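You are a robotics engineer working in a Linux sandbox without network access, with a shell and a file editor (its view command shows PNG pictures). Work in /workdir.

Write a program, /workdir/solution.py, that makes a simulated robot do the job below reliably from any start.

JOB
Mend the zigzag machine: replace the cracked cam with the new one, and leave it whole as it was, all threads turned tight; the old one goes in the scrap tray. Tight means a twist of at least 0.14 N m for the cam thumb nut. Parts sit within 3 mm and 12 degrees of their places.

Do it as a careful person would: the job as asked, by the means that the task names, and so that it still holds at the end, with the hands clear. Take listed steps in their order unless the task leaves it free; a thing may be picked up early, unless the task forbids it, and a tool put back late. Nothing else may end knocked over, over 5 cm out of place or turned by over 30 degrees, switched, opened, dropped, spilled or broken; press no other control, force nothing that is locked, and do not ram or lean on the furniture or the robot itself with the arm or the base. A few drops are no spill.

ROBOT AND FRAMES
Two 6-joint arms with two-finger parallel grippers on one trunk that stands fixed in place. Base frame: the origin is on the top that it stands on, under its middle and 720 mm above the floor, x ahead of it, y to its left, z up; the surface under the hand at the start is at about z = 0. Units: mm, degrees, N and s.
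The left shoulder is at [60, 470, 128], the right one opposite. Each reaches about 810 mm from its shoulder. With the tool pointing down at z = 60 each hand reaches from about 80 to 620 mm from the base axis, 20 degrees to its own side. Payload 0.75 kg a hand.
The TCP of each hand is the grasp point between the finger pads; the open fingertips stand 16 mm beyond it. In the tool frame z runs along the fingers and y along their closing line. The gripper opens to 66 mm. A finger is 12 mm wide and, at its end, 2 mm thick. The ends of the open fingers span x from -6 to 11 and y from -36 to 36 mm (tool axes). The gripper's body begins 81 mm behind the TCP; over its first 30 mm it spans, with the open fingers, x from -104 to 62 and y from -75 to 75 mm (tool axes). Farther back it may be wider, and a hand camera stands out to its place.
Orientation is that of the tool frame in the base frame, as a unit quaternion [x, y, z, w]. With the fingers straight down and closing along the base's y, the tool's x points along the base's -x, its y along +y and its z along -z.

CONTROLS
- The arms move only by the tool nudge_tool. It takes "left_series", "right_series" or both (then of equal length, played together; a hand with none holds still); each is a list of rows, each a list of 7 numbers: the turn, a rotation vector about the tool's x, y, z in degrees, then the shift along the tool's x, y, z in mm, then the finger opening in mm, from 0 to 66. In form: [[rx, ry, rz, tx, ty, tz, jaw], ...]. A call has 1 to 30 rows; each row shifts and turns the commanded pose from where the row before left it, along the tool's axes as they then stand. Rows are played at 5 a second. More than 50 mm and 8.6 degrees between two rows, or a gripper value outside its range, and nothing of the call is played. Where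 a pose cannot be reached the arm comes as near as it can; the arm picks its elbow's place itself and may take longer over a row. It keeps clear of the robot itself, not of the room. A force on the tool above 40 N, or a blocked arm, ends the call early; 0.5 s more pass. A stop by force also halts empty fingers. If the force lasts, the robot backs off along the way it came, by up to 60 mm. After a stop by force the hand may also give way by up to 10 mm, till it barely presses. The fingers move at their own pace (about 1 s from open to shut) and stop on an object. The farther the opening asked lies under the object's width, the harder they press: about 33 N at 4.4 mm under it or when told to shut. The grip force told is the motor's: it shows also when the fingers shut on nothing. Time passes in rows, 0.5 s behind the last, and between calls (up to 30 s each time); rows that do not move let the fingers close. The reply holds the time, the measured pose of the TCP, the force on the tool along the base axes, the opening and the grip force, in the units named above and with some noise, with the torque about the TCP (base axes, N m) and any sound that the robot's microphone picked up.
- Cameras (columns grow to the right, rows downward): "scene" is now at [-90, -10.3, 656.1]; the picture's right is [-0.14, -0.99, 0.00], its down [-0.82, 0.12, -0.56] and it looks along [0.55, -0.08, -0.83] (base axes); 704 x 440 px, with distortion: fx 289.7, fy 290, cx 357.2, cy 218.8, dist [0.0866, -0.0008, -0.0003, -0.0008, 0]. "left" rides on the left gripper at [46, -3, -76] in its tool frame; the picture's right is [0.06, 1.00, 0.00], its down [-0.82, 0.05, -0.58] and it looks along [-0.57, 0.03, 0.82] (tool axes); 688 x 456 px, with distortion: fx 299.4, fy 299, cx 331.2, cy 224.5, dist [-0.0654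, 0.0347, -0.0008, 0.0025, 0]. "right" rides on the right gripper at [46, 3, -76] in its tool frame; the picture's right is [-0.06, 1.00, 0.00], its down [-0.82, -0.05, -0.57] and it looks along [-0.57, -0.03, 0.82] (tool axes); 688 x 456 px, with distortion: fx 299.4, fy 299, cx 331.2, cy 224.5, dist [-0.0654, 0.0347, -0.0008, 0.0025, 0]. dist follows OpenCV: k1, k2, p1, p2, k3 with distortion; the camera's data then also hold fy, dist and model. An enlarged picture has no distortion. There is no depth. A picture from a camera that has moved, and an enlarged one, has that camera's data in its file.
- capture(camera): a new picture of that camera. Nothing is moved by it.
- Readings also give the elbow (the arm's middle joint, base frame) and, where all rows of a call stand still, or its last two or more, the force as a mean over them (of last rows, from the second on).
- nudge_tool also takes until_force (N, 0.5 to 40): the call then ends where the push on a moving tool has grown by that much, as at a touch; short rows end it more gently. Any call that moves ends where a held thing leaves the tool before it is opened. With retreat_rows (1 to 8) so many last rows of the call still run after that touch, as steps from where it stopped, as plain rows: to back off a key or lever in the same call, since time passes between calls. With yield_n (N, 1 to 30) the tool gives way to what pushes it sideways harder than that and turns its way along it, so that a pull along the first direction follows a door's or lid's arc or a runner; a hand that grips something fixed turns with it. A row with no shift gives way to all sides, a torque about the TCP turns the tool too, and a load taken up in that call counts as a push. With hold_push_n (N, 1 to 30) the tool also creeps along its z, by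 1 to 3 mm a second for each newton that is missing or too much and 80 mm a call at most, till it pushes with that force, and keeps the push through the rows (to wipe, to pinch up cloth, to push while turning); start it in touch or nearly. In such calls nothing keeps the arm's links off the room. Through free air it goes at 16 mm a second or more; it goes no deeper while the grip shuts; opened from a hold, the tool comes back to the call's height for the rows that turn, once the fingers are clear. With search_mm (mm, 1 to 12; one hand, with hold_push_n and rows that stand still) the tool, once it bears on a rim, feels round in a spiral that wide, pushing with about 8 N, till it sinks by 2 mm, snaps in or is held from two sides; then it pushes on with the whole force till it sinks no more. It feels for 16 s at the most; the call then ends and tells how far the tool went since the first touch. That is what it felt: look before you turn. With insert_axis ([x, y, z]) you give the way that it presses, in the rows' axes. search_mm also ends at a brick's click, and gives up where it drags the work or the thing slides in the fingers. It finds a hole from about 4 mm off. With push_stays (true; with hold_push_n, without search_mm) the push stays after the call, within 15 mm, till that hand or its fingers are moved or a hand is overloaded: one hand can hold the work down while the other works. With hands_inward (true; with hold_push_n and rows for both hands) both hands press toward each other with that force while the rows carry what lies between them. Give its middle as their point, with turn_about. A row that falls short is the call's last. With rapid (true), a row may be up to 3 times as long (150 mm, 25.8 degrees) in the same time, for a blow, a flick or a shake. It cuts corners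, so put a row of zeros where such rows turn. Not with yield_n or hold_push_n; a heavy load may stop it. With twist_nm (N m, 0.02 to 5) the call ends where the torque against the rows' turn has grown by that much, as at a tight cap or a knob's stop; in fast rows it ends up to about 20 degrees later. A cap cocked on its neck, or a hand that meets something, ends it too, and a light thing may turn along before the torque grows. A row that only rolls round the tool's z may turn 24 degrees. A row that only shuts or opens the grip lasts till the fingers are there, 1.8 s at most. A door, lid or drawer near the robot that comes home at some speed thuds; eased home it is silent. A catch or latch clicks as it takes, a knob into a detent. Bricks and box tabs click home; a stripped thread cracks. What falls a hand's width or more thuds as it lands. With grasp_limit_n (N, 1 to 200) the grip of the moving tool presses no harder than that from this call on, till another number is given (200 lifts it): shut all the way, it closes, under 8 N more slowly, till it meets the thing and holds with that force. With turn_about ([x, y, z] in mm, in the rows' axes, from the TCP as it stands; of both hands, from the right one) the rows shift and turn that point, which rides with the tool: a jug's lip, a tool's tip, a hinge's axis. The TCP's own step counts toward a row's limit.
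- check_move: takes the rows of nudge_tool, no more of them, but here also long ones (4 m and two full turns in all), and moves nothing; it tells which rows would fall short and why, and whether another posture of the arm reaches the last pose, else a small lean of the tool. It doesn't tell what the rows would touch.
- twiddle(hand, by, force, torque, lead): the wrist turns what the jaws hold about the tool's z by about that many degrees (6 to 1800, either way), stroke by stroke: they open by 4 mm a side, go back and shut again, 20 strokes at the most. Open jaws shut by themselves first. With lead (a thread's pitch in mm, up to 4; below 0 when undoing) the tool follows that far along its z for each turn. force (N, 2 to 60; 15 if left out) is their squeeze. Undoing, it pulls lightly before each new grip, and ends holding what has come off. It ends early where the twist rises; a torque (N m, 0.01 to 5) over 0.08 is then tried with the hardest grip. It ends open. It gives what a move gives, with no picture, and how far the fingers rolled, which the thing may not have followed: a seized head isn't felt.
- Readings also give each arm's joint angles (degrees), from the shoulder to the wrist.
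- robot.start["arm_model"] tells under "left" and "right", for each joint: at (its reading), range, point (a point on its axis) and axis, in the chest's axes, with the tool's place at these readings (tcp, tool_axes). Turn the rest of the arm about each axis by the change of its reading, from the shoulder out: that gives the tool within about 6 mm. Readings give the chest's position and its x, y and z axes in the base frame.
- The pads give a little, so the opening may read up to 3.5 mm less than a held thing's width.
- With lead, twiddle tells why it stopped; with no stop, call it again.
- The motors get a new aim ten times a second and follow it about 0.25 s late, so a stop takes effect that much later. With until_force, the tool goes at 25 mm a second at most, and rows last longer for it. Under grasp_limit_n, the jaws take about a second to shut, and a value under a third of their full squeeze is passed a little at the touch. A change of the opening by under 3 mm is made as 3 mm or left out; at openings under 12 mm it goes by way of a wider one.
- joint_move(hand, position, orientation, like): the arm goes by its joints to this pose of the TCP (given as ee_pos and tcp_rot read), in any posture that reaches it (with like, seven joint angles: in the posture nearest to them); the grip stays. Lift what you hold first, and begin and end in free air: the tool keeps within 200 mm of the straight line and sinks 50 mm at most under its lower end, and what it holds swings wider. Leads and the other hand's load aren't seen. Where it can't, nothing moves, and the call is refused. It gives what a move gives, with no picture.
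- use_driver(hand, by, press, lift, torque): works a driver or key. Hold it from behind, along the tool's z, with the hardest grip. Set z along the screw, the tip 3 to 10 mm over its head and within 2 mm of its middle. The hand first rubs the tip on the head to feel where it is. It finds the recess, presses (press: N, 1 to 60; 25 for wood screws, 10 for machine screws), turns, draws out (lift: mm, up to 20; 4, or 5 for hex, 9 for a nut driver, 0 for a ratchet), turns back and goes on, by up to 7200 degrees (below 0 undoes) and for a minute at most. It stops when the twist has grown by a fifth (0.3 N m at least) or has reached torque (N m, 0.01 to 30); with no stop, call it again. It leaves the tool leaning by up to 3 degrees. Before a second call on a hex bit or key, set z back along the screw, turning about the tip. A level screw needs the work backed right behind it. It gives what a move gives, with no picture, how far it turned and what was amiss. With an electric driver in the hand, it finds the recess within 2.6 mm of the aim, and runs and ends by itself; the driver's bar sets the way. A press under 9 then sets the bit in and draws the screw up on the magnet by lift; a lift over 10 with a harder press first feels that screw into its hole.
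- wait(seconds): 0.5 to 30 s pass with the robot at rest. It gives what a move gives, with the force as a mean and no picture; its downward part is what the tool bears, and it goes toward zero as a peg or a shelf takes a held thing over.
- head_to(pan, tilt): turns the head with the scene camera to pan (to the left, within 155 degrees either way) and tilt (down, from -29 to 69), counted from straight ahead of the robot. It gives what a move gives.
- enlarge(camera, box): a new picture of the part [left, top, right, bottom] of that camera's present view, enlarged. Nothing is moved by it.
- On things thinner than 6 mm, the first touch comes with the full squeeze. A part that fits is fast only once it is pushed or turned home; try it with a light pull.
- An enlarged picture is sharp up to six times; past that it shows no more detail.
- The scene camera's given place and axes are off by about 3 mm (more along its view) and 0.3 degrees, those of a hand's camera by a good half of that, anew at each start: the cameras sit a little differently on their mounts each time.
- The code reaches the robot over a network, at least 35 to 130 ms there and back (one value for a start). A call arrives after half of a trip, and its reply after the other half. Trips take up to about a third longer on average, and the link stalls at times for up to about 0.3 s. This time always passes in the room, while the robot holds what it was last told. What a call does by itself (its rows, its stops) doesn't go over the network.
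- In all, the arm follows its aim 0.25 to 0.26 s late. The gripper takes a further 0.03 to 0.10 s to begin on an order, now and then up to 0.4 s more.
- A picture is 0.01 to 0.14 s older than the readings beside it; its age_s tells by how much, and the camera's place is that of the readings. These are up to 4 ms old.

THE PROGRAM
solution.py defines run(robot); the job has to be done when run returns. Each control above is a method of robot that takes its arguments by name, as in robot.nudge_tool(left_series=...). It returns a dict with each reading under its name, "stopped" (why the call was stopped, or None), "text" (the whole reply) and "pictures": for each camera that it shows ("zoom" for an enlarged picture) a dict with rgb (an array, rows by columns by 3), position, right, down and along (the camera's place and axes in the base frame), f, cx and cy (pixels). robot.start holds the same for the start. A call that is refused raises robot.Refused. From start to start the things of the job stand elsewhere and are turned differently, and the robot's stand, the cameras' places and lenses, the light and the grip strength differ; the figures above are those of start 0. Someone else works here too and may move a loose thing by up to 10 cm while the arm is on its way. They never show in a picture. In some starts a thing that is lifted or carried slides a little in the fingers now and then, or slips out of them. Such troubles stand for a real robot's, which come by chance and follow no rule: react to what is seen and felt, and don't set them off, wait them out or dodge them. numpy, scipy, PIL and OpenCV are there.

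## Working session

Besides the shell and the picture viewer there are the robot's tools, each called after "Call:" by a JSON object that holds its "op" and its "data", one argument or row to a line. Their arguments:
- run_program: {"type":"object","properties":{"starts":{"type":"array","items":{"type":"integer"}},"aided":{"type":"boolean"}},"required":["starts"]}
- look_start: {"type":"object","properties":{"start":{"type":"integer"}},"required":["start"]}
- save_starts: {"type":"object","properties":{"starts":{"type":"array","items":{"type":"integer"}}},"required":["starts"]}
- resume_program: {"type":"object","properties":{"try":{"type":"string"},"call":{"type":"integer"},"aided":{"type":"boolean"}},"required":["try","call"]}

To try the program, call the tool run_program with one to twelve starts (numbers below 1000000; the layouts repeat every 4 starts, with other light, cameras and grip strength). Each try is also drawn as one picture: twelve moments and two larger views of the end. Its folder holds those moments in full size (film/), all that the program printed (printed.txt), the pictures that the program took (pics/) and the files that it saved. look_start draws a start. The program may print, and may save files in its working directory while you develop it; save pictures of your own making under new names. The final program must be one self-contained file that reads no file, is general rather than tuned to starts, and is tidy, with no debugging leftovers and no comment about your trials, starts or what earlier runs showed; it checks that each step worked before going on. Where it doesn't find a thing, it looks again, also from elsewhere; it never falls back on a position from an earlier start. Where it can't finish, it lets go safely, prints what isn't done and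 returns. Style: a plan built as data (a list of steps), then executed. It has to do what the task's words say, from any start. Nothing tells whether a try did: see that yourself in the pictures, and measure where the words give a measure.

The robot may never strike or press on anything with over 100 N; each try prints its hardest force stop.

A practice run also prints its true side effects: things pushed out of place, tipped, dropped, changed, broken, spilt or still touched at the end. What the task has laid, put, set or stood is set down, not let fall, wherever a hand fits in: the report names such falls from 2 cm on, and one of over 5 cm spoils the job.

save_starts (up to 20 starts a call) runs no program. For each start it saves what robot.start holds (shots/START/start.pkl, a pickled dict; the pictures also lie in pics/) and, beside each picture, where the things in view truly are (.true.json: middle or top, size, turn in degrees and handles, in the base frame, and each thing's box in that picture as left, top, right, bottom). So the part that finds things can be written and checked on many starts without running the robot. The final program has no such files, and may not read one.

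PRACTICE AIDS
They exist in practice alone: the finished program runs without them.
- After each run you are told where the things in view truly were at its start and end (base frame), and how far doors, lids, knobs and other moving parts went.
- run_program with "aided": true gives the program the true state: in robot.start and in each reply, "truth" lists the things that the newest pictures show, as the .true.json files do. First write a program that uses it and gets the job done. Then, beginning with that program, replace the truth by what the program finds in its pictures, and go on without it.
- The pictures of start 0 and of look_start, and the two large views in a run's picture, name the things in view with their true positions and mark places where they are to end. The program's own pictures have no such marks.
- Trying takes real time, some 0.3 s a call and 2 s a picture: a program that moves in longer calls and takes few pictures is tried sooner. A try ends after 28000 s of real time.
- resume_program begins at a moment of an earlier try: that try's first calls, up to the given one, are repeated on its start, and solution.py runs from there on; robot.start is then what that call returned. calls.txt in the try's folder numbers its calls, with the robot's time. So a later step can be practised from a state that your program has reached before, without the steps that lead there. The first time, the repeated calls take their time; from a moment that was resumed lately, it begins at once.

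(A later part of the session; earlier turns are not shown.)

View /workdir/runs/022_start5/film.png

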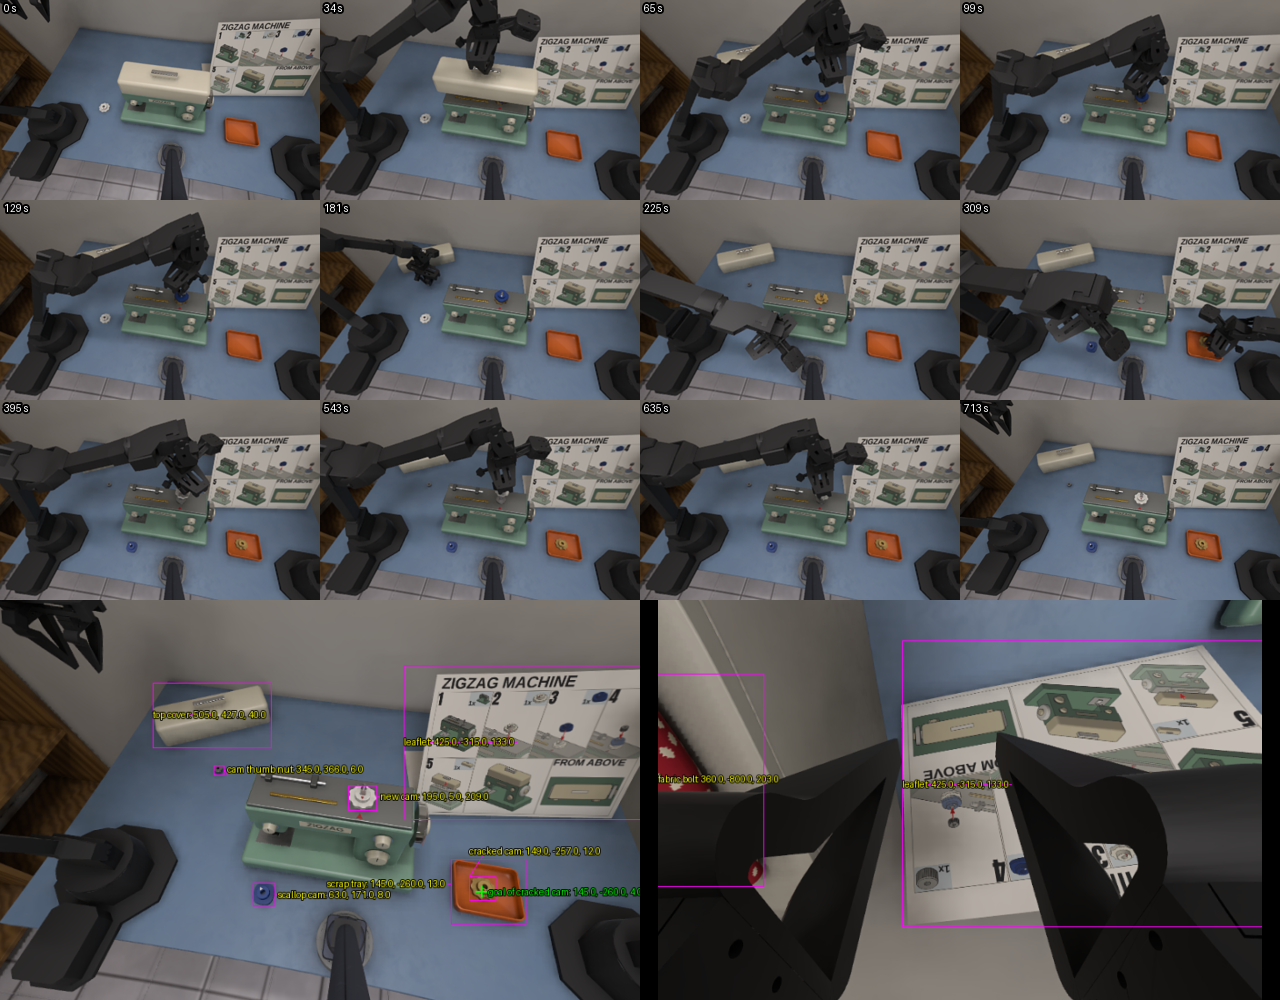

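```bash
cd /workdir && sed -n '/^\[14[6-9]\]/,/^\[16[5]\]/p' runs/022_start5/log.txt | cut -c1-330; echo ....; sed -n '/^\[27[5]\]/,/^\[348\]/p' runs/022_start5/log.txt | cut -c1-230
```

```text
[146]   see#48 scallop cam by left: ok  sup 0.98 n 34 sh [1.  0.5 1. ] step [-0.6  0.5 -0.  -0.2 -0.   2.1] m2 1.4 -> [198.8   1.4 217.6] yaw 1.8 tilt 0.6 TRUE [195.0, 5.0, 225.0] yaw 2.0 tilt 0 z [217.0, 233.0]
[147]   l glide t=214 tips [202.    3.9 261.3] miss [-0.8  1.6  2. ] [-0.2 -0.2 -0.2] q [ 69  33  32  12 115  87] F [-5.7, 14.6, -8.8] jaw 24.3/32.8
[149] NOTE nudge_tool {} | left hand out of reach, approached as far as the arm can: row 3 (row 3: the arm would meet the robot's body; short by 8.0 mm and 0.0 degrees)
[149]   l glide t=222 tips [ 57.6 125.4 116.9] miss [ 0.2  0.6 84.6] [-0.3  0.2  0.4] q [ 96   6 102  -7  82 -32] F [0.2, -0.7, 2.7] jaw 24.3/33.4
[150]   l trim t=223 tips [ 53.3 120.8 131.2] miss [-4.1 -4.  98.9] [-3.1  1.8  0.3] q [ 96   4 101  -6  81 -32] F [-0.4, 1.2, -4.5] jaw 24.3/32.5
[151]   l trim t=224 tips [ 53.3 118.7 125.4] miss [-4.1 -6.2 93.2] [-5.3  2.1 -0.1] q [ 96   3 103  -6  78 -32] F [-2.0, -8.9, 0.3] jaw 24.3/33.2
[152]   l trim t=225 tips [ 54.8 130.7 114.2] miss [-2.6  5.9 81.9] [-4.4  2.1 -0.2] q [ 95   3 107  -6  76 -32] F [-1.5, -9.0, -0.3] jaw 24.3/33.2
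[153]   see#49 scallop cam by left: ok  sup 0.95 n 46 sh [1.   0.81 1.  ] step [ 0.   0.  -0.  -0.  -0.   0.2] m2 0.0 -> [ 56.9 134.1 106.7] yaw -140.0 tilt 4.6 TRUE [56.0, 142.0, 114.0] yaw 220.0 tilt 4 z [104.0, 124.0]
[154]   l glide t=229 tips [ 59.1 142.1  68.9] miss [ 1.7 17.2 55.6] [ 2.7 -0.   0.3] q [ 96   9 109  -8  75 -31] F [0.6, 0.0, 2.5] jaw 24.3/33.3
[155]   l glide t=235 tips [ 59.7 142.5  57.5] miss [ 2.3 17.7 55.2] [ 2.9 -0.4  0.5] q [ 96  10 110  -8  73 -30] F [0.1, -3.8, 1.9] jaw 24.3/32.7
[155] PRESS scallop cam to 0.0 depth 5 -> 50.4 TRUE [61.0, 153.0, 58.0] yaw 221.0 tilt 3 z [48.0, 68.0]
[156]   l glide t=237 tips [ 60.8 157.5 109.2] miss [ 1.1 14.9 51.7] [ 3.5 -0.4  0.4] q [ 96   6 105  -8  85 -32] F [1.0, 0.3, -5.4] jaw 24.3/32.7
[157] NOTE nudge_tool {} | heard: thud
[157]   l set_jaw t=238 tips [ 60.9 157.1 110. ] [37] {} -> 37.2 T [-0.02, 0.08, 0.1] q [ 96   6 105  -8  85 -32] F [-0.4, -1.5, -3.9] jaw 37.2/0.0
[158]   l glide t=239 tips [ 61.7 166.6 162.1] miss [ 0.8  9.4 52.1] [ 3.4 -0.5  0.2] q [ 96   4  98  -8  98 -33] F [0.3, 0.1, -5.4] jaw 37.2/0.0
[159]   see#50 scallop cam by left: ok  sup 1.00 n 61 sh [1. 1. 1.] step [-11.1 -13.5   0.7  -0.5   0.2   3.6] m2 12.2 -> [ 62.6 157.3   0.1] yaw -136.0 tilt 0.1 TRUE [63.0, 171.0, 8.0] yaw 224.0 tilt 0 z [0.0, 16.0]
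[159] === SNAP 4 call 159
[159] === STEP 4 lay the cracked cam in the scrap tray t 239.2 cpu 24
[160] NOTE nudge_tool {} | left hand out of reach, approached as far as the arm can: row 5 (row 5: joint 5 at its end (1 is at the shoulder); short by 11.0 mm and 1.0 degrees)
[161]   l glide t=242 tips [ 64.5 161.6 295.3] miss [-235.7 -308.2  -12.1] [  21.1   17.3 -124.6] q [ 96   6  70 -10 126 -37] F [-0.3, -2.4, 2.1] jaw 37.2/0.1
[163]   see#51 machine by scene: ok  sup 0.98 n 51 sh [0.97 0.   1.  ] step [-0.1  0.1 -0.  -0.1  0.   0. ] m2 0.5 -> [199.9   0.4  -0.1] yaw -0.1 tilt 0.1 
[164]   see#52 cover by scene: ok  sup 0.75 n 56 sh [0.78 0.65] step [ 0.   0.4 -0.1  0.  -0.   0.1] m2 0.1 -> [504.5 434.7  -0.4] yaw 29.9 tilt 0.1 TRUE [505.0, 427.0, 40.0] yaw 30.0 tilt 0 z [0.0, 80.0]
[165]   see#53 nut by scene: BAD sup 0.00 n 0 sh [0. 0.] step [0. 0. 0. 0. 0. 0.] m2 0.0  
....
[275]   l trim t=385 tips [199.3  -1.3 255.8] miss [-0.1 -0.8 -4.5] [ 1.2 -0.2  0.3] q [77 23 51 -7 98 29] F [-2.9, 6.0, -5.6] jaw 24.3/32.7
[276]   l trim t=386 tips [199.3  -0.6 255.9] miss [-0.1 -0.1 -4.4] [ 1.3 -0.2  0.2] q [77 22 51 -7 97 29] F [-2.4, 6.4, -4.9] jaw 24.3/33.1
[277]   l trim t=387 tips [199.3  -1.  257.7] miss [-0.2 -0.6 -2.6] [ 1.  -0.1  0.2] q [77 22 51 -7 98 29] F [-1.4, 4.9, -3.6] jaw 24.3/33.0
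[278]   see#124 new cam by left: ok  sup 0.98 n 46 sh [0.95 1.   1.  ] step [-0.   0.  -0.   0.2  0.2  0.1] m2 0.1 -> [197.9   0.7 249.5] yaw 0.2 tilt 1.5 TRUE [195.0, 3.0, 256.0] yaw 0.0 tilt 2 z [247.0, 265.0]
[279]   see#125 machine by left: ok  sup 1.00 n 26 sh [1. 1. 1.] step [ 0.1 -0.1  0.3 -0.  -0.  -0. ] m2 0.1 -> [198.6   1.2  -0.2] yaw -0.1 tilt 0.1 
[280]   l glide t=389 tips [199.2  -2.7 252. ] miss [ 0.5 -2.3 -7.3] [ 1.1  0.1 -0.1] q [77 22 52 -7 96 28] F [1.9, -13.9, 7.3] jaw 24.3/32.7
[281]   l trim t=390 tips [199.7   0.2 257.3] miss [ 1.1  0.6 -2. ] [ 1.2 -0.   0.1] q [77 22 52 -7 97 29] F [-1.3, 10.8, -7.0] jaw 24.3/33.2
[282]   l trim t=391 tips [200.   -2.6 258. ] miss [ 1.3 -2.2 -1.3] [ 0.6 -0.1  0.1] q [77 22 51 -7 97 29] F [-0.7, 2.2, -2.7] jaw 24.3/33.2
[283]   l trim t=392 tips [198.   -1.2 257.5] miss [-0.7 -0.8 -1.8] [0.9 0.5 0.1] q [77 22 51 -6 97 29] F [-1.6, 3.2, -2.5] jaw 24.3/33.2
[284]   see#126 new cam by left: ok  sup 0.98 n 46 sh [0.95 1.   1.  ] step [-0.   0.   0.   0.2  0.1  0. ] m2 0.1 -> [196.5   0.4 249.1] yaw -0.1 tilt 1.5 TRUE [194.0, 3.0, 256.0] yaw 0.0 tilt 2 z [247.0, 265.0]
[285]   see#127 machine by left: ok  sup 0.96 n 27 sh [1.   0.75 1.  ] step [ 0.  -0.1 -0.1  0.   0.   0. ] m2 0.1 -> [198.6   1.2  -0.2] yaw -0.1 tilt 0.1 
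[286]   l glide t=394 tips [199.   -2.1 245.6] miss [ 0.4 -1.7 -9.2] [ 0.8  0.1 -0. ] q [77 21 55 -7 94 29] F [3.4, -14.2, 6.8] jaw 24.3/33.4
[287]   l trim t=395 tips [199.7  -0.5 249.2] miss [ 1.   0.  -5.6] [ 1.  -0.1  0.2] q [77 21 55 -7 95 29] F [-2.0, 4.9, -5.1] jaw 24.3/32.9
[288]   l trim t=396 tips [199.4  -0.2 253.8] miss [ 0.7  0.3 -1. ] [ 0.8 -0.1  0.2] q [77 21 54 -7 95 29] F [-2.3, 9.5, -5.9] jaw 24.3/33.2
[289]   l trim t=398 tips [199.2  -0.3 253.9] miss [ 0.6  0.2 -0.9] [0.8 0.  0.2] q [77 21 54 -7 95 29] F [-1.5, 9.2, -6.0] jaw 24.3/33.2
[290]   l trim t=399 tips [199.3  -2.5 254. ] miss [ 0.6 -2.  -0.8] [ 0.3 -0.   0. ] q [77 21 54 -7 95 29] F [2.2, -5.5, 2.7] jaw 24.3/32.7
[291]   l trim t=400 tips [198.4   0.1 254.8] miss [-0.3  0.6 -0. ] [0.8 0.1 0.1] q [77 21 54 -7 96 29] F [-1.2, 1.3, -0.6] jaw 24.3/33.2
[292]   l trim t=401 tips [198.9  -1.4 254. ] miss [ 0.3 -0.9 -0.8] [0.6 0.1 0.1] q [77 21 54 -7 95 29] F [-0.5, 1.0, 0.5] jaw 24.3/33.4
[293]   l trim t=402 tips [198.4   1.  254.3] miss [-0.3  1.4 -0.5] [1.1 0.1 0.1] q [77 21 54 -7 96 29] F [-2.1, 9.5, -6.6] jaw 24.3/32.9
[294]   l trim t=404 tips [198.5  -1.  254.4] miss [-0.1 -0.5 -0.4] [0.6 0.1 0.1] q [77 21 54 -7 95 29] F [-0.1, 0.2, 0.4] jaw 24.3/33.1
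[295]   l glide t=405 tips [199.1  -2.1 242.1] miss [ 0.4 -1.6 -1.2] [ 0.2  0.  -0.3] q [77 20 58 -7 92 29] F [2.4, -11.7, 7.6] jaw 24.3/32.9
[295] PRESS new cam to 242.8 depth 8 -> -9.2 TRUE [195.0, 3.0, 240.0] yaw 0.0 tilt 1 z [231.0, 249.0]
[296]   see#128 new cam by left: ok  sup 0.98 n 46 sh [1.   0.94 1.  ] step [-0.1  0.   0.   0.3  0.3 -0.1] m2 0.3 -> [197.7  -0.5 233.4] yaw -0.4 tilt 0.6 TRUE [195.0, 3.0, 240.0] yaw 0.0 tilt 1 z [231.0, 249.0]
[297]   see#129 machine by left: ok  sup 0.91 n 27 sh [0.82 0.75 1.  ] step [ 0.1 -0.2  0.3 -0.   0.   0. ] m2 0.0 -> [198.6   1.2  -0.2] yaw -0.1 tilt 0.1 
[298]   l glide t=407 tips [199.5  -2.2 241.8] miss [-0.  -1.8 -1.5] [-0.2 -0.  -0.2] q [77 20 59 -7 91 29] F [1.8, -12.2, 8.8] jaw 24.3/33.3
[299]   l trim t=408 tips [199.5  -0.6 241.6] miss [-0.  -0.1 -1.7] [ 0.3  0.  -0.1] q [77 20 58 -7 91 29] F [-1.2, 7.8, -5.4] jaw 24.3/33.1
[300]   l glide t=410 tips [199.7  -1.5 241.8] miss [ 0.2 -1.1 10. ] [-1.2 -0.4 -0. ] q [77 18 61 -7 89 29] F [1.1, -7.0, 13.6] jaw 24.3/33.2
[300] PRESS new cam to 231.3 depth 8 -> 2.0 TRUE [196.0, 3.0, 240.0] yaw 0.0 tilt 1 z [232.0, 248.0]
[301]   see#130 new cam by left: ok  sup 0.98 n 46 sh [1.   0.94 1.  ] step [-0.  0.  0.  0.  0. -0.] m2 0.0 -> [198.4  -0.2 233.2] yaw -0.1 tilt 1.1 TRUE [196.0, 3.0, 240.0] yaw 0.0 tilt 1 z [232.0, 248.0]
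[302]   see#131 machine by left: ok  sup 0.98 n 28 sh [0.9 1.  1. ] step [-0.2 -0.1 -0.1 -0.   0.   0. ] m2 0.1 -> [198.6   1.2  -0.2] yaw -0.1 tilt 0.1 
[303]   l glide t=412 tips [199.9  -1.5 241.7] miss [ 0.4 -1.1 -1.6] [-0.1  0.2  0. ] q [77 20 59 -7 91 29] F [-2.2, 11.3, -3.3] jaw 24.3/34.0
[304]   l trim t=413 tips [199.7  -1.2 241.7] miss [ 0.2 -0.7 -1.6] [0.2 0.2 0.1] q [77 20 58 -7 91 29] F [-0.4, 1.4, -1.9] jaw 24.3/33.0
[305]   l trim t=414 tips [199.5  -0.5 242.8] miss [ 0.  -0.1 -0.5] [0.2 0.3 0.1] q [77 20 58 -7 92 29] F [-1.0, 1.6, -2.5] jaw 24.3/33.0
[306]   l glide t=416 tips [199.6  -1.4 242. ] miss [ 0.1 -0.9 10.2] [-1.7 -0.2 -0.2] q [77 18 61 -7 88 29] F [2.0, -9.0, 12.7] jaw 24.3/33.4
[306] PRESS new cam to 231.3 depth 8 -> 2.1 TRUE [195.0, 3.0, 240.0] yaw 0.0 tilt 1 z [232.0, 249.0]
[307]   see#132 new cam by left: ok  sup 0.94 n 44 sh [0.91 0.94 1.  ] step [-0.   0.   0.   0.1  0.1 -0. ] m2 0.0 -> [198.5  -0.4 233.4] yaw -0.3 tilt 1.5 TRUE [195.0, 3.0, 240.0] yaw 0.0 tilt 1 z [232.0, 249.0]
[308]   see#133 machine by left: ok  sup 0.98 n 28 sh [0.9 1.  1. ] step [ 0.2 -0.3  0.1 -0.  -0.   0. ] m2 0.1 -> [198.6   1.2  -0.2] yaw -0.1 tilt 0.1 
[309]   l glide t=417 tips [199.3   0.1 239.7] miss [-0.2  0.6 -3.6] [0.7 0.  0.2] q [77 20 59 -7 91 29] F [-2.7, 12.0, -5.8] jaw 24.3/32.8
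[310]   l trim t=418 tips [199.2   0.1 239.7] miss [-0.3  0.6 -3.6] [ 0.8  0.2 -0.1] q [77 20 59 -7 91 29] F [-1.5, 5.5, -4.6] jaw 24.3/33.2
[311]   l trim t=420 tips [199.6   0.1 239.9] miss [ 0.1  0.6 -3.4] [0.6 0.2 0.2] q [77 20 59 -7 91 29] F [-0.9, 3.1, -3.9] jaw 24.3/33.0
[312]   l trim t=421 tips [199.7  -0.  240.1] miss [ 0.1  0.4 -3.2] [ 0.5  0.2 -0.1] q [77 20 59 -7 91 29] F [-0.6, 1.2, -1.3] jaw 24.3/33.1
[313]   l trim t=422 tips [200.   -0.8 241.2] miss [ 0.5 -0.3 -2.1] [ 0.4  0.1 -0.1] q [77 20 59 -7 91 29] F [0.9, -4.1, 1.8] jaw 24.3/33.0
[314]   l trim t=423 tips [200.   -0.9 241.4] miss [ 0.4 -0.5 -1.9] [0.1 0.3 0.3] q [77 20 59 -7 91 29] F [0.0, -0.4, -1.4] jaw 24.3/33.2
[315]   l trim t=424 tips [199.4  -0.7 244. ] miss [-0.1 -0.2  0.7] [ 0.   0.3 -0. ] q [77 20 58 -7 91 29] F [-1.6, 6.7, -6.1] jaw 24.3/33.5
[316]   l glide t=426 tips [199.6  -2.1 241.6] miss [ 0.1 -1.6  9.8] [-1.2 -0.4 -0.2] q [77 18 61 -7 89 29] F [1.2, -8.1, 12.5] jaw 24.3/33.3
[316] PRESS new cam to 231.3 depth 8 -> 1.8 TRUE [195.0, 3.0, 240.0] yaw 0.0 tilt 1 z [232.0, 248.0]
[317]   see#134 new cam by left: ok  sup 0.98 n 46 sh [0.95 1.   1.  ] step [-0.   0.  -0.   0.1  0.1 -0. ] m2 0.0 -> [198.5  -0.7 233.2] yaw -0.3 tilt 1.1 TRUE [195.0, 3.0, 240.0] yaw 0.0 tilt 1 z [232.0, 248.0]
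[318]   see#135 machine by left: ok  sup 0.97 n 26 sh [0.9 1.  1. ] step [ 0.1  0.1 -0.1  0.  -0.   0. ] m2 0.0 -> [198.6   1.2  -0.2] yaw -0.1 tilt 0.1 
[319]   l glide t=428 tips [199.5  -1.9 241.6] miss [-0.8 -1.4 -1.7] [-0.1 -0.1 -0.2] q [77 19 59 -7 90 29] F [-2.9, 11.6, -6.1] jaw 24.3/32.8
[320]   l trim t=429 tips [199.9  -1.6 242.1] miss [-0.3 -1.1 -1.1] [-0.  -0.2 -0.1] q [77 19 59 -7 91 29] F [1.6, -4.5, 1.3] jaw 24.3/33.2
[321]   l trim t=430 tips [200.1  -1.5 242.3] miss [-0.1 -1.  -0.9] [-0.  -0.2 -0.1] q [77 19 59 -7 91 29] F [0.3, -4.5, 0.9] jaw 24.3/33.5
[322]   l trim t=432 tips [200.1  -1.6 242.4] miss [-0.1 -1.1 -0.8] [-0.1 -0.3 -0.1] q [77 19 59 -7 91 29] F [1.2, -6.9, 2.0] jaw 24.3/33.0
[323]   l trim t=433 tips [199.9  -0.3 243.3] miss [-0.4  0.1  0. ] [ 0.1 -0.2  0. ] q [77 19 59 -7 91 29] F [-1.0, 3.9, -3.1] jaw 24.3/33.0
[324]   l glide t=435 tips [199.9  -1.2 241.9] miss [-0.4 -0.7 10.1] [-1.4 -0.4 -0.1] q [77 18 61 -7 88 29] F [1.8, -7.1, 12.1] jaw 24.3/33.0
[324] PRESS new cam to 231.3 depth 8 -> 2.0 TRUE [196.0, 3.0, 240.0] yaw 0.0 tilt 1 z [232.0, 248.0]
[325]   see#136 new cam by left: ok  sup 0.92 n 43 sh [0.91 0.88 1.  ] step [-0.   0.   0.   0.   0.1 -0.1] m2 0.0 -> [198.7   0.2 233.3] yaw -0.2 tilt 1.1 TRUE [196.0, 3.0, 240.0] yaw 0.0 tilt 1 z [232.0, 248.0]
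[326]   see#137 machine by left: ok  sup 0.98 n 28 sh [0.9 1.  1. ] step [-0.   0.   0.1 -0.   0.  -0. ] m2 0.0 -> [198.6   1.2  -0.2] yaw -0.1 tilt 0.1 
[327]   l glide t=436 tips [199.5  -0.2 241.1] miss [ 0.6  0.3 -2.2] [ 0.  -0.   0.1] q [77 19 60 -7 90 29] F [-2.5, 11.6, -6.2] jaw 24.3/32.9
[328]   l trim t=437 tips [199.2  -2.2 243. ] miss [ 0.3 -1.7 -0.3] [-0.4  0.  -0.1] q [77 19 59 -7 90 29] F [1.0, -8.2, 2.9] jaw 24.3/33.0
[329]   l trim t=438 tips [199.7   0.4 242.4] miss [ 0.8  0.9 -0.9] [ 0.2 -0.1  0.1] q [77 19 59 -7 91 29] F [-0.8, 6.2, -4.4] jaw 24.3/33.8
[330]   l trim t=440 tips [199.2  -0.7 243.7] miss [ 0.3 -0.2  0.4] [-0.1 -0.1  0.1] q [77 19 59 -7 91 29] F [-1.9, 7.9, -4.3] jaw 24.3/33.4
[331]   l glide t=442 tips [199.4  -1.7 241.5] miss [ 0.6 -1.2  9.7] [-2.1 -0.5 -0.2] q [77 17 62 -7 87 30] F [2.4, -9.9, 11.9] jaw 24.3/33.3
[331] PRESS new cam to 231.3 depth 8 -> 1.7 TRUE [195.0, 3.0, 240.0] yaw 0.0 tilt 1 z [232.0, 249.0]
[332]   see#138 new cam by left: ok  sup 0.94 n 44 sh [0.91 0.94 1.  ] step [-0.  -0.   0.   0.   0.1  0. ] m2 0.0 -> [198.1  -0.8 233.3] yaw -0.2 tilt 1.8 TRUE [195.0, 3.0, 240.0] yaw 0.0 tilt 1 z [232.0, 249.0]
[333]   see#139 machine by left: ok  sup 0.97 n 26 sh [0.9 1.  1. ] step [-0.1 -0.3 -0.  -0.   0.   0. ] m2 0.1 -> [198.6   1.2  -0.2] yaw -0.1 tilt 0.1 
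[334]   l glide t=443 tips [198.8   0.2 240.9] miss [-0.8 -0.  -2.4] [ 0.1  0.1 -0. ] q [77 19 60 -7 90 29] F [-3.4, 12.9, -6.9] jaw 24.3/33.1
[335]   l trim t=444 tips [199.6  -1.3 242.7] miss [ 0.1 -1.6 -0.6] [-0.4 -0.3 -0.1] q [77 19 60 -7 90 29] F [2.5, -11.2, 5.0] jaw 24.3/32.9
[336]   l trim t=446 tips [199.4  -0.9 242.4] miss [-0.2 -1.2 -0.9] [-0.4 -0.2 -0.1] q [77 19 60 -7 90 29] F [3.6, -9.3, 4.7] jaw 24.3/33.2
[337]   l trim t=447 tips [199.3  -0.8 242.3] miss [-0.3 -1.1 -1. ] [-0.4 -0.2 -0.1] q [77 19 60 -7 90 29] F [0.8, -7.7, 2.5] jaw 24.3/32.7
[338]   l trim t=448 tips [199.3  -0.  242.4] miss [-0.2 -0.3 -0.9] [-0.1 -0.  -0. ] q [77 19 60 -7 90 29] F [1.1, -1.8, -0.9] jaw 24.3/32.8
[339]   l glide t=450 tips [199.    0.  226.8] miss [-0.5 -0.2 -5. ] [ 0.5  0.1 -0.3] q [77 19 63 -7 88 29] F [2.4, -12.7, 4.7] jaw 24.3/32.9
[339] PRESS new cam to 231.3 depth 8 -> -13.0 TRUE [195.0, 5.0, 225.0] yaw 0.0 tilt 1 z [217.0, 234.0]
[340]   l glide t=452 tips [199.2   0.2 210.8] miss [-0.4  0.6  6.5] [-0.8 -0.1  0. ] q [77 17 68 -7 83 30] F [1.4, -8.0, 9.2] jaw 24.3/32.8
[340] PRESS new cam to 200.8 depth 5 -> 1.5 TRUE [195.0, 5.0, 209.0] yaw 0.0 tilt 0 z [201.0, 217.0]
[341]   see#140 new cam by left: ok  sup 0.94 n 28 sh [0.94 0.67 1.  ] step [ 0.  -0.   0.  -0.1 -0.   0. ] m2 0.0 -> [197.8   1.4 202.5] yaw -0.1 tilt 0.8 TRUE [195.0, 5.0, 209.0] yaw 0.0 tilt 0 z [201.0, 217.0]
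[342]   l glide t=454 tips [199.2   0.4 210.8] miss [ 0.4  0.2 -0.1] [-0.1 -0.   0.1] q [77 17 69 -7 83 30] F [0.5, -3.0, 2.2] jaw 24.3/33.0
[343]   l set_jaw t=455 tips [197.8   0.2 211. ] [37] {} -> 37.2 T [-0.14, 0.01, -0.01] q [77 17 69 -7 83 30] F [-0.3, -3.8, 1.5] jaw 37.2/0.1
[344]   l glide t=457 tips [197.4   1.3 241. ] miss [-0.4  1.1 -2.5] [0.3 0.1 0.3] q [77 18 61 -7 89 30] F [-2.2, 9.0, -5.8] jaw 37.6/0.1
[345]   l glide t=463 tips [298.2 469.9 307.8] miss [-2.   0.   0.4] [ 0.1 -0.3  0.2] q [  1 -20  92  -1 108  -2] F [-4.1, -0.8, -3.0] jaw 37.6/0.1
[347]   see#141 new cam by scene: ok  sup 0.93 n 39 sh [0.91 0.   1.  ] step [-0.8  0.1  1.1 -0.  -0.1 -0.6] m2 0.3 -> [197.    1.5 203.6] yaw -0.7 tilt 0.1 TRUE [195.0, 5.0, 209.0] yaw -1.0 tilt 0 z [201.0, 217.0]
[347] PRINT fit the new cam: the new cam does not sit in its place
[347] === STEP 5 fit the new cam t 464.1 cpu 71
[348]   see#142 machine by scene: ok  sup 0.99 n 99 sh [0.98 1.   1.  ] step [-0.  0. -0. -0.  0. -0.] m2 0.2 -> [198.5   1.2  -0.2] yaw -0.1 tilt 0.1 
```

```bash
cd /workdir; ls; wc -l src/* dev/*; cat mk.py; cat dev/hooks.py
```

```text
__pycache__
an1.py
an2.py
an3.py
an4.py
ba.py
ba0.pkl
ba2.py
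cb.py
cb2.py
cb3.py
cb4.py
cb5.py
db.py
dev
fb.py
log.txt
mk.py
mk.sh
mont.py
pics
refit.py
runs
rv.py
shots
solution.py
src
start0
tl.py
vt.py
   81 src/a_head.py
   72 src/b_shapes.py
   66 src/c_models.py
  174 src/d_vision.py
   76 src/e_belief.py
  296 src/f_arm.py
  196 src/g_bench.py
  205 src/h_hands.py
  340 src/i_job.py
   51 dev/base0.py
  100 dev/hooks.py
   28 dev/kin.py
   28 dev/t1.py
   40 dev/t2.py
   41 dev/t3.py
   25 dev/t4.py
   81 dev/t5.py
   24 dev/t6.py
 1924 total
#!/usr/bin/env python3
"""mk.py [run label [last [extra file]]] - builds solution.py with development hooks; 'final' builds it without."""
import sys,glob,pickle,base64,zlib,py_compile
src=''.join(open(f).read() for f in sorted(glob.glob('/workdir/src/*.py'))); a=sys.argv[1:]+[None]*4
if a[0]!='final':
    res,first=None,0
    if a[0] and a[0]!='-':
        z=pickle.load(open(glob.glob(f'/workdir/runs/{a[0]}*/snaps.pkl')[0],'rb'))[a[1]]; res=base64.b64encode(z).decode(); first=int(a[1]) if a[1].isdigit() else 0
        print('resume at call',pickle.loads(zlib.decompress(z))['call'])
    src+=f"\nRESUME, FIRST, LAST = {res!r}, {first}, {int(a[2]) if a[2] and a[2]!='-' else None}\n"+(open(a[3]).read() if a[3] else '')+open('/workdir/dev/hooks.py').read()
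open('/workdir/solution.py','w').write(src); py_compile.compile('/workdir/solution.py',doraise=True); print('built',src.count('\n'))

# ======================= development hooks (not part of the final program)
import builtins, pickle, time, base64, zlib
np.set_printoptions(precision=2, suppress=True, linewidth=220)
_log = open('log.txt', 'w'); _fits = []; _calls = []; _state = {}; _snaps = {}
def log(*a): builtins.print(f"[{len(_calls):3d}]", *a, file=_log, flush=True)
def print(*a): log('PRINT', *a); builtins.print(*a)
def v6(T): return np.r_[T[:3, 3], yaw_of(T), tilt_of(T)]
_call = Link.call
def call(self, control, **k):
    try: r = _call(self, control, **k)
    except Trouble as e: log('REFUSED', e); raise
    _calls.append((control, k, {a: b for a, b in r.items() if a != 'pictures'}))
    if 'truth' in r: _state['truth'] = {t['name']: t for t in r['truth'] if 'centre' in t}
    if r.get('stopped'): log('STOPPED', control, r['stopped'])
    odd = [l for l in r['text'].split('\n') if not l.startswith(('left_', 'right_', 'chest', 'head pan', 'clock', 'left joints allow', 'right joints allow'))]
    if odd and control != 'enlarge': log('NOTE', control, {a: b for a, b in k.items() if 'series' not in a}, '|', ' ; '.join(odd))
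    return r
Link.call = call
_NAMES = {'cover': 'top cover', 'nut': 'cam thumb nut', 'tray': 'scrap tray'}
def truth(name):
    t = _state.get('truth', {}).get(_NAMES.get(name, name))
    return f"TRUE {t['centre']} yaw {t['yaw'] + 90} tilt {t['tilt']} z {t['foot_top_z']}" if t else ''
_picture = Camera.picture
def picture(self, *a, **k):
    v = _picture(self, *a, **k); v.number = sum(c[0] == 'enlarge' for c in _calls) - 1; return v
Camera.picture = picture
_match = Bench.match
def match(self, camera, view, thing):
    t = time.process_time(); measure, fit = _match(self, camera, view, thing); guess = measure(); S = self.belief.spread(measure)[1]
    _fits.append(dict(call=len(_calls), zoom=view.number, camera=camera.name, thing=thing.name, guess=guess, S=S, pose=fit.pose, good=fit.good, support=fit.support, hidden=np.packbits(view.hidden), held=isinstance(thing.carrier, Arm), on=getattr(thing.carrier, 'name', None), world=camera.pose()))
    _state['fit'] = f"  see#{len(_fits) - 1} {thing.name} by {camera.name}: {'ok ' if fit.good else 'BAD'} sup {fit.support:.2f} n {fit.count} sh {np.array(fit.shares)} step {fit.step.round(1)} m2 {fit.step @ np.linalg.solve(S, fit.step):.1f}"
    return measure, fit
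Bench.match = match
_see = Bench.see
def see(self, camera, thing, *a, **k):
    r = _see(self, camera, thing, *a, **k); T = thing.pose()
    log(_state['fit'], f"-> {T[:3, 3].round(1)} yaw {yaw_of(T):.1f} tilt {tilt_of(T):.1f}" if r else '', truth(thing.name))
    return r
Bench.see = see
def _wrap(name):
    old = getattr(Arm, name)
    def new(self, *path, **k):
        r = old(self, *path, **k); R = self.link.readings; T = self.pose() @ TIPS; s = self.side
        extra = f"miss {(T[:3, 3] - (path[-1] @ TIPS)[:3, 3]).round(1)} {to_vector(T @ inverse(path[-1] @ TIPS))[3:].round(1)}" if np.ndim(path[-1]) == 2 else f"{np.round(path)} {k} -> {r} T {R[s + '_torque']}"
        log(f"  {s[0]} {name} t={R['clock']:.0f} tips {T[:3, 3].round(1)} {extra} q {np.round(self.joints).astype(int)} F {R[s + '_contact_force']} jaw {self.opening()}/{R[s + '_grasp_force']}")
        return r
    setattr(Arm, name, new)
for _n in ('glide', 'trim', 'roll', 'set_jaw'): _wrap(_n)
_tm = TableMap.__init__
def _tminit(self, *a):
    _tm(self, *a); n = _state['maps'] = _state.get('maps', 0) + 1
    cv2.imwrite(f'map{n:02d}.png', np.dstack([self.bare * 200, self.heights([], 0) * .9, self.unknown * 255]).astype('u1')[::-1, ::-1].repeat(4, 0).repeat(4, 1))
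TableMap.__init__ = _tminit
_choose = Hands.choose
def choose(self, thing, *a, **k):
    t = time.process_time(); r = _choose(self, thing, *a, **k)
    log('choose', thing.name, r and (r[0].side, 'az', round(yaw_of(thing.pose() @ r[1] @ DOWN)), 'lean', round(tilt_of(r[1] @ DOWN)), v6(r[2])), f'cpu {time.process_time() - t:.1f}'); return r
Hands.choose = choose
_press = Hands.press
def press(self, thing, target, depth):
    r = _press(self, thing, target, depth); log('PRESS', thing.name, 'to', target[2, 3].round(1), 'depth', depth, '->', round(r, 1), truth(thing.name)); return r
Hands.press = press
def _lean(start):
    s = {k: v for k, v in start.items() if k != 'pictures'}
    s['pictures'] = {k: {**p, 'rgb': np.zeros_like(p['rgb'])} for k, p in start['pictures'].items()}; return s
def snap(job, label):
    b = job.bench; who = lambda c: None if c is None else getattr(c, 'side', None) or c.name
    _snaps[label] = zlib.compress(pickle.dumps(dict(call=len(_calls) + _state.get('base', 0), start=_state['start'], readings={k: v for k, v in b.link.readings.items() if k != 'pictures'}, belief=dict(b.belief.__dict__), given=b.head.given,
        arms=[{k: getattr(a, k) for k in ('joints', 'command', 'droop', 'jaw')} for a in b.arms],
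        things={n: {**{k: v for k, v in t.__dict__.items() if k not in ('belief', 'shape', 'body', 'grip')}, 'carrier': who(t.carrier)} for n, t in b.things.items()},
        job={k: v for k, v in job.__dict__.items() if k not in ('bench', 'hands')})))
    log('=== SNAP', label, 'call', len(_calls) + _state.get('base', 0))
_jobinit = Job.__init__
def _init(self, robot):
    if RESUME is None:
        _state['start'] = _lean(robot.start); return _jobinit(self, robot)
    s = pickle.loads(zlib.decompress(base64.b64decode(RESUME))); _state['start'] = s['start']; _state['base'] = s['call']
    class Stand:
        start = s['start']
        def __getattr__(_, k): return getattr(robot, k)
    _jobinit(self, Stand()); b = self.bench; b.link.readings.update(s['readings']); b.belief.__dict__.update(s['belief']); b.head.given = s['given']; self.__dict__.update(s['job'])
    log('resumed: clock', s['readings']['clock'], robot.start.get('clock'), s['readings']['left_ee_pos'], robot.start.get('left_ee_pos'))
    for a, d in zip(b.arms, s['arms']): a.__dict__.update(d)
    who = {None: None, **b.things, **{a.side: a for a in b.arms}}
    for n, d in s['things'].items(): b.things[n].__dict__.update({**d, 'carrier': who[d['carrier']]})
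Job.__init__ = _init
def _step(i, f, text):
    def g(job, *a):
        if str(i) not in _snaps: snap(job, str(i))
        log('=== STEP', i, text, 't', job.bench.link.readings['clock'], 'cpu', round(time.process_time())); return f(job, *a)
    return g
PLAN[:] = [Step(_step(i, p[0], p[-1]), *p[1:]) for i, p in enumerate(PLAN)][FIRST:LAST]
_run = run
def run(robot):
    import traceback
    try: (experiment if 'experiment' in globals() else _run)(robot)
    except Exception: log(traceback.format_exc()); builtins.print(traceback.format_exc()[-600:])
    finally:
        pickle.dump(_fits, open('fits.pkl', 'wb')); pickle.dump(_calls, open('calls.pkl', 'wb')); pickle.dump(_snaps, open('snaps.pkl', 'wb')); log('cpu', time.process_time())
```

```bash
cd /workdir; cat src/a_head.py src/b_shapes.py src/c_models.py
```

```text
"""Mend the zigzag machine: swap the cracked cam for the new one and close the machine again.

Lengths are in mm and angles in degrees. A pose is a 4 x 4 matrix; a thing's origin is the middle of
its foot, with z up. The arms' readings are some degrees off, so every picture of a known shape is
also used to calibrate the camera and the arm that took it.
"""
from collections import namedtuple

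import cv2
import numpy as np
from scipy import ndimage
from scipy.spatial.transform import Rotation


# ---------------------------------------------------------------------------- poses

def pose(place=(0, 0, 0), axes=None):
    T = np.eye(4)
    T[:3, 3] = place
    if axes is not None:
        T[:3, :3] = axes
    return T


def from_vector(x):
    """The pose with shift x[:3] and rotation vector x[3:]."""
    return pose(x[:3], cv2.Rodrigues(np.radians(np.array(x[3:], float)))[0])


def to_vector(T):
    return np.r_[T[:3, 3], Rotation.from_matrix(T[:3, :3]).as_rotvec(degrees=True)]


def inverse(T):
    return pose(-T[:3, :3].T @ T[:3, 3], T[:3, :3].T)


def transform(T, points):
    return np.asarray(points, float) @ T[:3, :3].T + T[:3, 3]


def upright(x, y, z=0.0, yaw=0.0):
    return from_vector([x, y, z, 0, 0, yaw])


def between(A, B, share):
    """The pose that lies this share of the straight way from A to B."""
    return A @ from_vector(share * to_vector(inverse(A) @ B))


def gap(A, B):
    """How far apart two poses are, in mm and in degrees."""
    return np.linalg.norm(to_vector(inverse(A) @ B).reshape(2, 3), axis=1)


def shifted(T, x=0.0, y=0.0, z=0.0):
    """T moved along the base's axes."""
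    return pose((x, y, z)) @ T


def yaw_of(T):
    return np.degrees(np.arctan2(T[1, 0] - T[0, 1], T[0, 0] + T[1, 1]))


def tilt_of(T):
    return np.degrees(np.arccos(np.clip(T[2, 2], -1, 1)))


def wrapped(angle):
    return (angle + 180) % 360 - 180


def unit(v):
    return v / np.linalg.norm(v, axis=-1, keepdims=True)


def derivative(function, x, step=0.01):
    """How the pose function(x) shifts and turns, in its own axes, with each element of x."""
    back = inverse(function(x))
    return np.array([to_vector(back @ function(x + step * e)) for e in np.eye(len(x))]).T / step


# ---------------------------------------------------------------------------- shapes

# Weights of red, green and blue that are larger just inside an edge than just outside it.
BRIGHT, DARK = (.33, .34, .33), (-.33, -.34, -.33)
NOT_BLUE, CREAM = (1.5, -.9, -.6), (1, 0, -.6)
RED, ORANGE, YELLOW, BLUE = (1, -.6, -.4), (1, -.7, 0), (.7, .2, -1), (-.7, -.7, .8)


def box(x0, x1, y0, y1):
    return np.array([[x0, y0], [x1, y0], [x1, y1], [x0, y1]], float)


def ring(radii, corners):
    """A polygon whose corners take these radii in turn."""
    angle = (np.arange(corners) + .5) * 2 * np.pi / corners
    return np.resize(radii, corners)[:, None] * np.c_[np.cos(angle), np.sin(angle)]


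def pointer(base, tip, half_width):
    corners = np.array([[base, -half_width], [tip, 0], [base, half_width]], float)
    return corners if tip > base else corners[::-1]


def solid(outline, z0, z1):
    return np.vstack([np.c_[outline, np.full(len(outline), float(z))] for z in (z0, z1)])


class Edges:
    """Sample points round an upright prism whose outline runs anticlockwise.

    counts: points for each side. depth: how far inside and outside an edge its colours hold.
    lenience: how much an edge counts whose colours go against the cue. rounding: of the top and bottom edges.
    """

    def __init__(self, outline, z0, z1, cue, depth, counts=(1,), lenience=0.0, rounding=(0, 0), margin=0.0,
                 weight=1.0, far_only=False):
        points, along = [], []
        for i, (a, b) in enumerate(zip(outline, np.roll(outline, -1, 0))):
            n, way = counts[i % len(counts)], unit(b - a)
            a, b = a + margin * way, b - margin * way
            points += [a + (b - a) * (k + .5) / n for k in range(n)]
            along += [way] * n
        self.points, self.along = np.c_[points, np.zeros(len(points))], np.c_[along, np.zeros(len(points))]
        self.out = np.cross(self.along, [0, 0, 1])
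        self.z0, self.z1, self.cue, self.depth, self.lenience = z0, z1, cue, depth, lenience
        self.rounding, self.weight, self.far_only = rounding, weight, far_only

    def seen_from(self, eye):
        """The points of the outline as it shows from there, and which of them are to be used."""
        facing = ((eye - self.points) * self.out).sum(1, keepdims=True) > 0
        radius = np.where(facing, self.rounding[1], self.rounding[0])
        core = self.points - radius * self.out + np.where(facing, self.z0 + radius, self.z1 - radius) * [0, 0, 1]
        across = unit(np.cross(self.along, eye - core))
        across *= np.sign((across * self.out).sum(1, keepdims=True))
        return core + radius * across, ~(facing[:, 0] & self.far_only)


class Lines:
    """Sample points on straight edges, each given as (start, end, outward direction)."""

    def __init__(self, lines, cue, depth, count):
        share = (np.arange(count)[:, None] + .5) / count
        lines = np.array(lines, float)
        self.points = np.vstack([a + (b - a) * share for a, b, _ in lines])
        self.along = np.repeat(unit(lines[:, 1] - lines[:, 0]), count, 0)
        self.out = np.repeat(lines[:, 2], count, 0)
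        self.cue, self.depth, self.weight, self.lenience = cue, depth, 1.0, 0.0

    def seen_from(self, eye):
        return self.points, np.ones(len(self.points), bool)


# ---------------------------------------------------------------------------- the things of the job

# The machine's origin lies on the table under the cam spindle; its x points away from its knobs.
DECK_TOP, SPINDLE_TOP, THREAD_START, STUD_TOP = 197.0, 231.5, 239.0, 243.0
CAM_HEIGHT, NUT_HEIGHT, TRAY_FLOOR, PITCH = 16.0, 12.0, 4.0, 1.0
SEATS = {"cover": upright(0, 52.5, 190), "nut": upright(0, 0, 233), "scallop cam": upright(0, 0, 217),
         "cracked cam": upright(0, 0, 201), "new cam": upright(0, 0, 201)}
MACHINE_BOXES = [((-65, -125, 0), (50, 200, 213)), ((-85, -125, 0), (85, 225, 45))]
SHAFT_BLOCKS = solid(box(8, 32, 62, 182), DECK_TOP, 213)

DECK = [Edges(box(-40.4, 40.4, -85.4, 190.6), 190, DECK_TOP, NOT_BLUE, 8, (14, 44), rounding=(1.5, 0), margin=3, weight=.6,
              far_only=True),
        Edges(box(-17.8, -12.6, 40.6, 154.7), DECK_TOP, 201, YELLOW, 2, (3, 16), rounding=(.8, 0), margin=.7),
        Edges(pointer(-36.2, -26.1, 4.9), DECK_TOP, DECK_TOP, RED, 2, (5,), margin=1.5)]
COVER = [Edges(box(-45, 45, -142, 142), 0, 62.8, CREAM, 12, (8, 36), rounding=(12.4, 0), margin=16),
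         Edges(box(-6.4, 6.4, -39.1, 39.1), 77.6, 80, DARK, 4, (3, 10), rounding=(1, 0), margin=2.5, weight=.5)]
NUT = [Edges(ring(10.1, 28), NUT_HEIGHT, NUT_HEIGHT, NOT_BLUE, 2, lenience=.6),
       Edges(ring(3.45, 16), NUT_HEIGHT, NUT_HEIGHT, DARK, 1.2, lenience=.6)]
TRAY = [Edges(box(-50, 50, -60, 60), 24, 24, ORANGE, 8, (10, 12), margin=12)]


def cam_shape(radii, cue, mark_cue):
    """A cam's mark and the flat of its bore lie toward -x."""
    bore = np.maximum(ring(5.41, 16), [-3.62, -9])
    return [Edges(ring(radii, 36), 0, 7.1, cue, 3, lenience=.4),
            Edges(bore, CAM_HEIGHT, CAM_HEIGHT, DARK, 1.5, lenience=.3, weight=.7),
            Edges(pointer(-6.1, -11.9, 3.1), CAM_HEIGHT, CAM_HEIGHT, mark_cue, 1, (3,), margin=1)]


ZIGZAG = [20.85, 20.85, 23, 23]
NEW_CAM = cam_shape(ZIGZAG, BRIGHT, RED)
CRACKED_CAM = cam_shape((5 * ZIGZAG)[:19] + [18.6, 17.3, 16.3, 19.6, 23] + 3 * ZIGZAG, YELLOW, (.3, -1, .2))
SCALLOP_CAM = cam_shape([23, 23, 21.2, 21, 20.5, 21, 21.2, 23, 23], BLUE, BRIGHT)
CAM_BODY = [solid(ring(23.3, 18), 0, 7), solid(ring(13.3, 12), 7, CAM_HEIGHT)]


# The gripper, in the tool's axes.
TIP, PAD_MIDDLE = 16.9, 3.2
HAND_POINTS = np.array([(x, side * y, z) for side in (-1, 1) for x, y, z in (
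    (20, 75, -81), (-20, 75, -81), (0, 60, -45), (62, 25, -81), (62, 25, -130), (-60, 35, -81), (-104, 25, -81),
    (-140, 25, -100), (-140, 25, -150), (35, 35, -200), (-35, 35, -200))], float)


# How a thing is held: the fingertips' height over its foot, its width there, the opening on the way to it,
# where along the tool's x it lies, and the tool's possible headings (from the thing's own) and leans.
Grip = namedtuple("Grip", "height width opening ahead headings leans")
ALL_ROUND = range(-180, 180, 15)
COVER_GRIP = Grip(65, 13.6, 44, PAD_MIDDLE, (-90, 90), (10, 0, 20))
CAM_GRIP = Grip(8.8, 24.5, 37, PAD_MIDDLE, ALL_ROUND, (12, 0, 24, -12, -24))
NUT_GRIP = Grip(2.5, 20.4, 34, PAD_MIDDLE, ALL_ROUND, (0, 12, 24, -12, -24))


def finger_edges(opening):
    lines = []
    for side in (-1, 1):
        y = side * opening / 2
        lines += [((-.5, y, 16.95), (7, y, 16.85), (0, 0, 1)), ((-2.23, y, 13), (-8.64, y, -25), (-1, 0, 0)),
                  ((8.65, y + 5.5 * side, 13), (14.38, y + 23 * side, -20), (1, 0, 0))]
    return [Lines(lines, DARK, 3, 12)]


def finger_bodies(opening):
    corners = np.array([(-2, 0, 17), (8, 0, 17), (8.5, 3.5, 17), (16, 30, -30), (25, 70, -35), (-14, 0, -60), (-14, 70, -60)])
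    return [(corners + [0, opening / 2, 0]) * [1, side, 1] for side in (-1, 1)]
```

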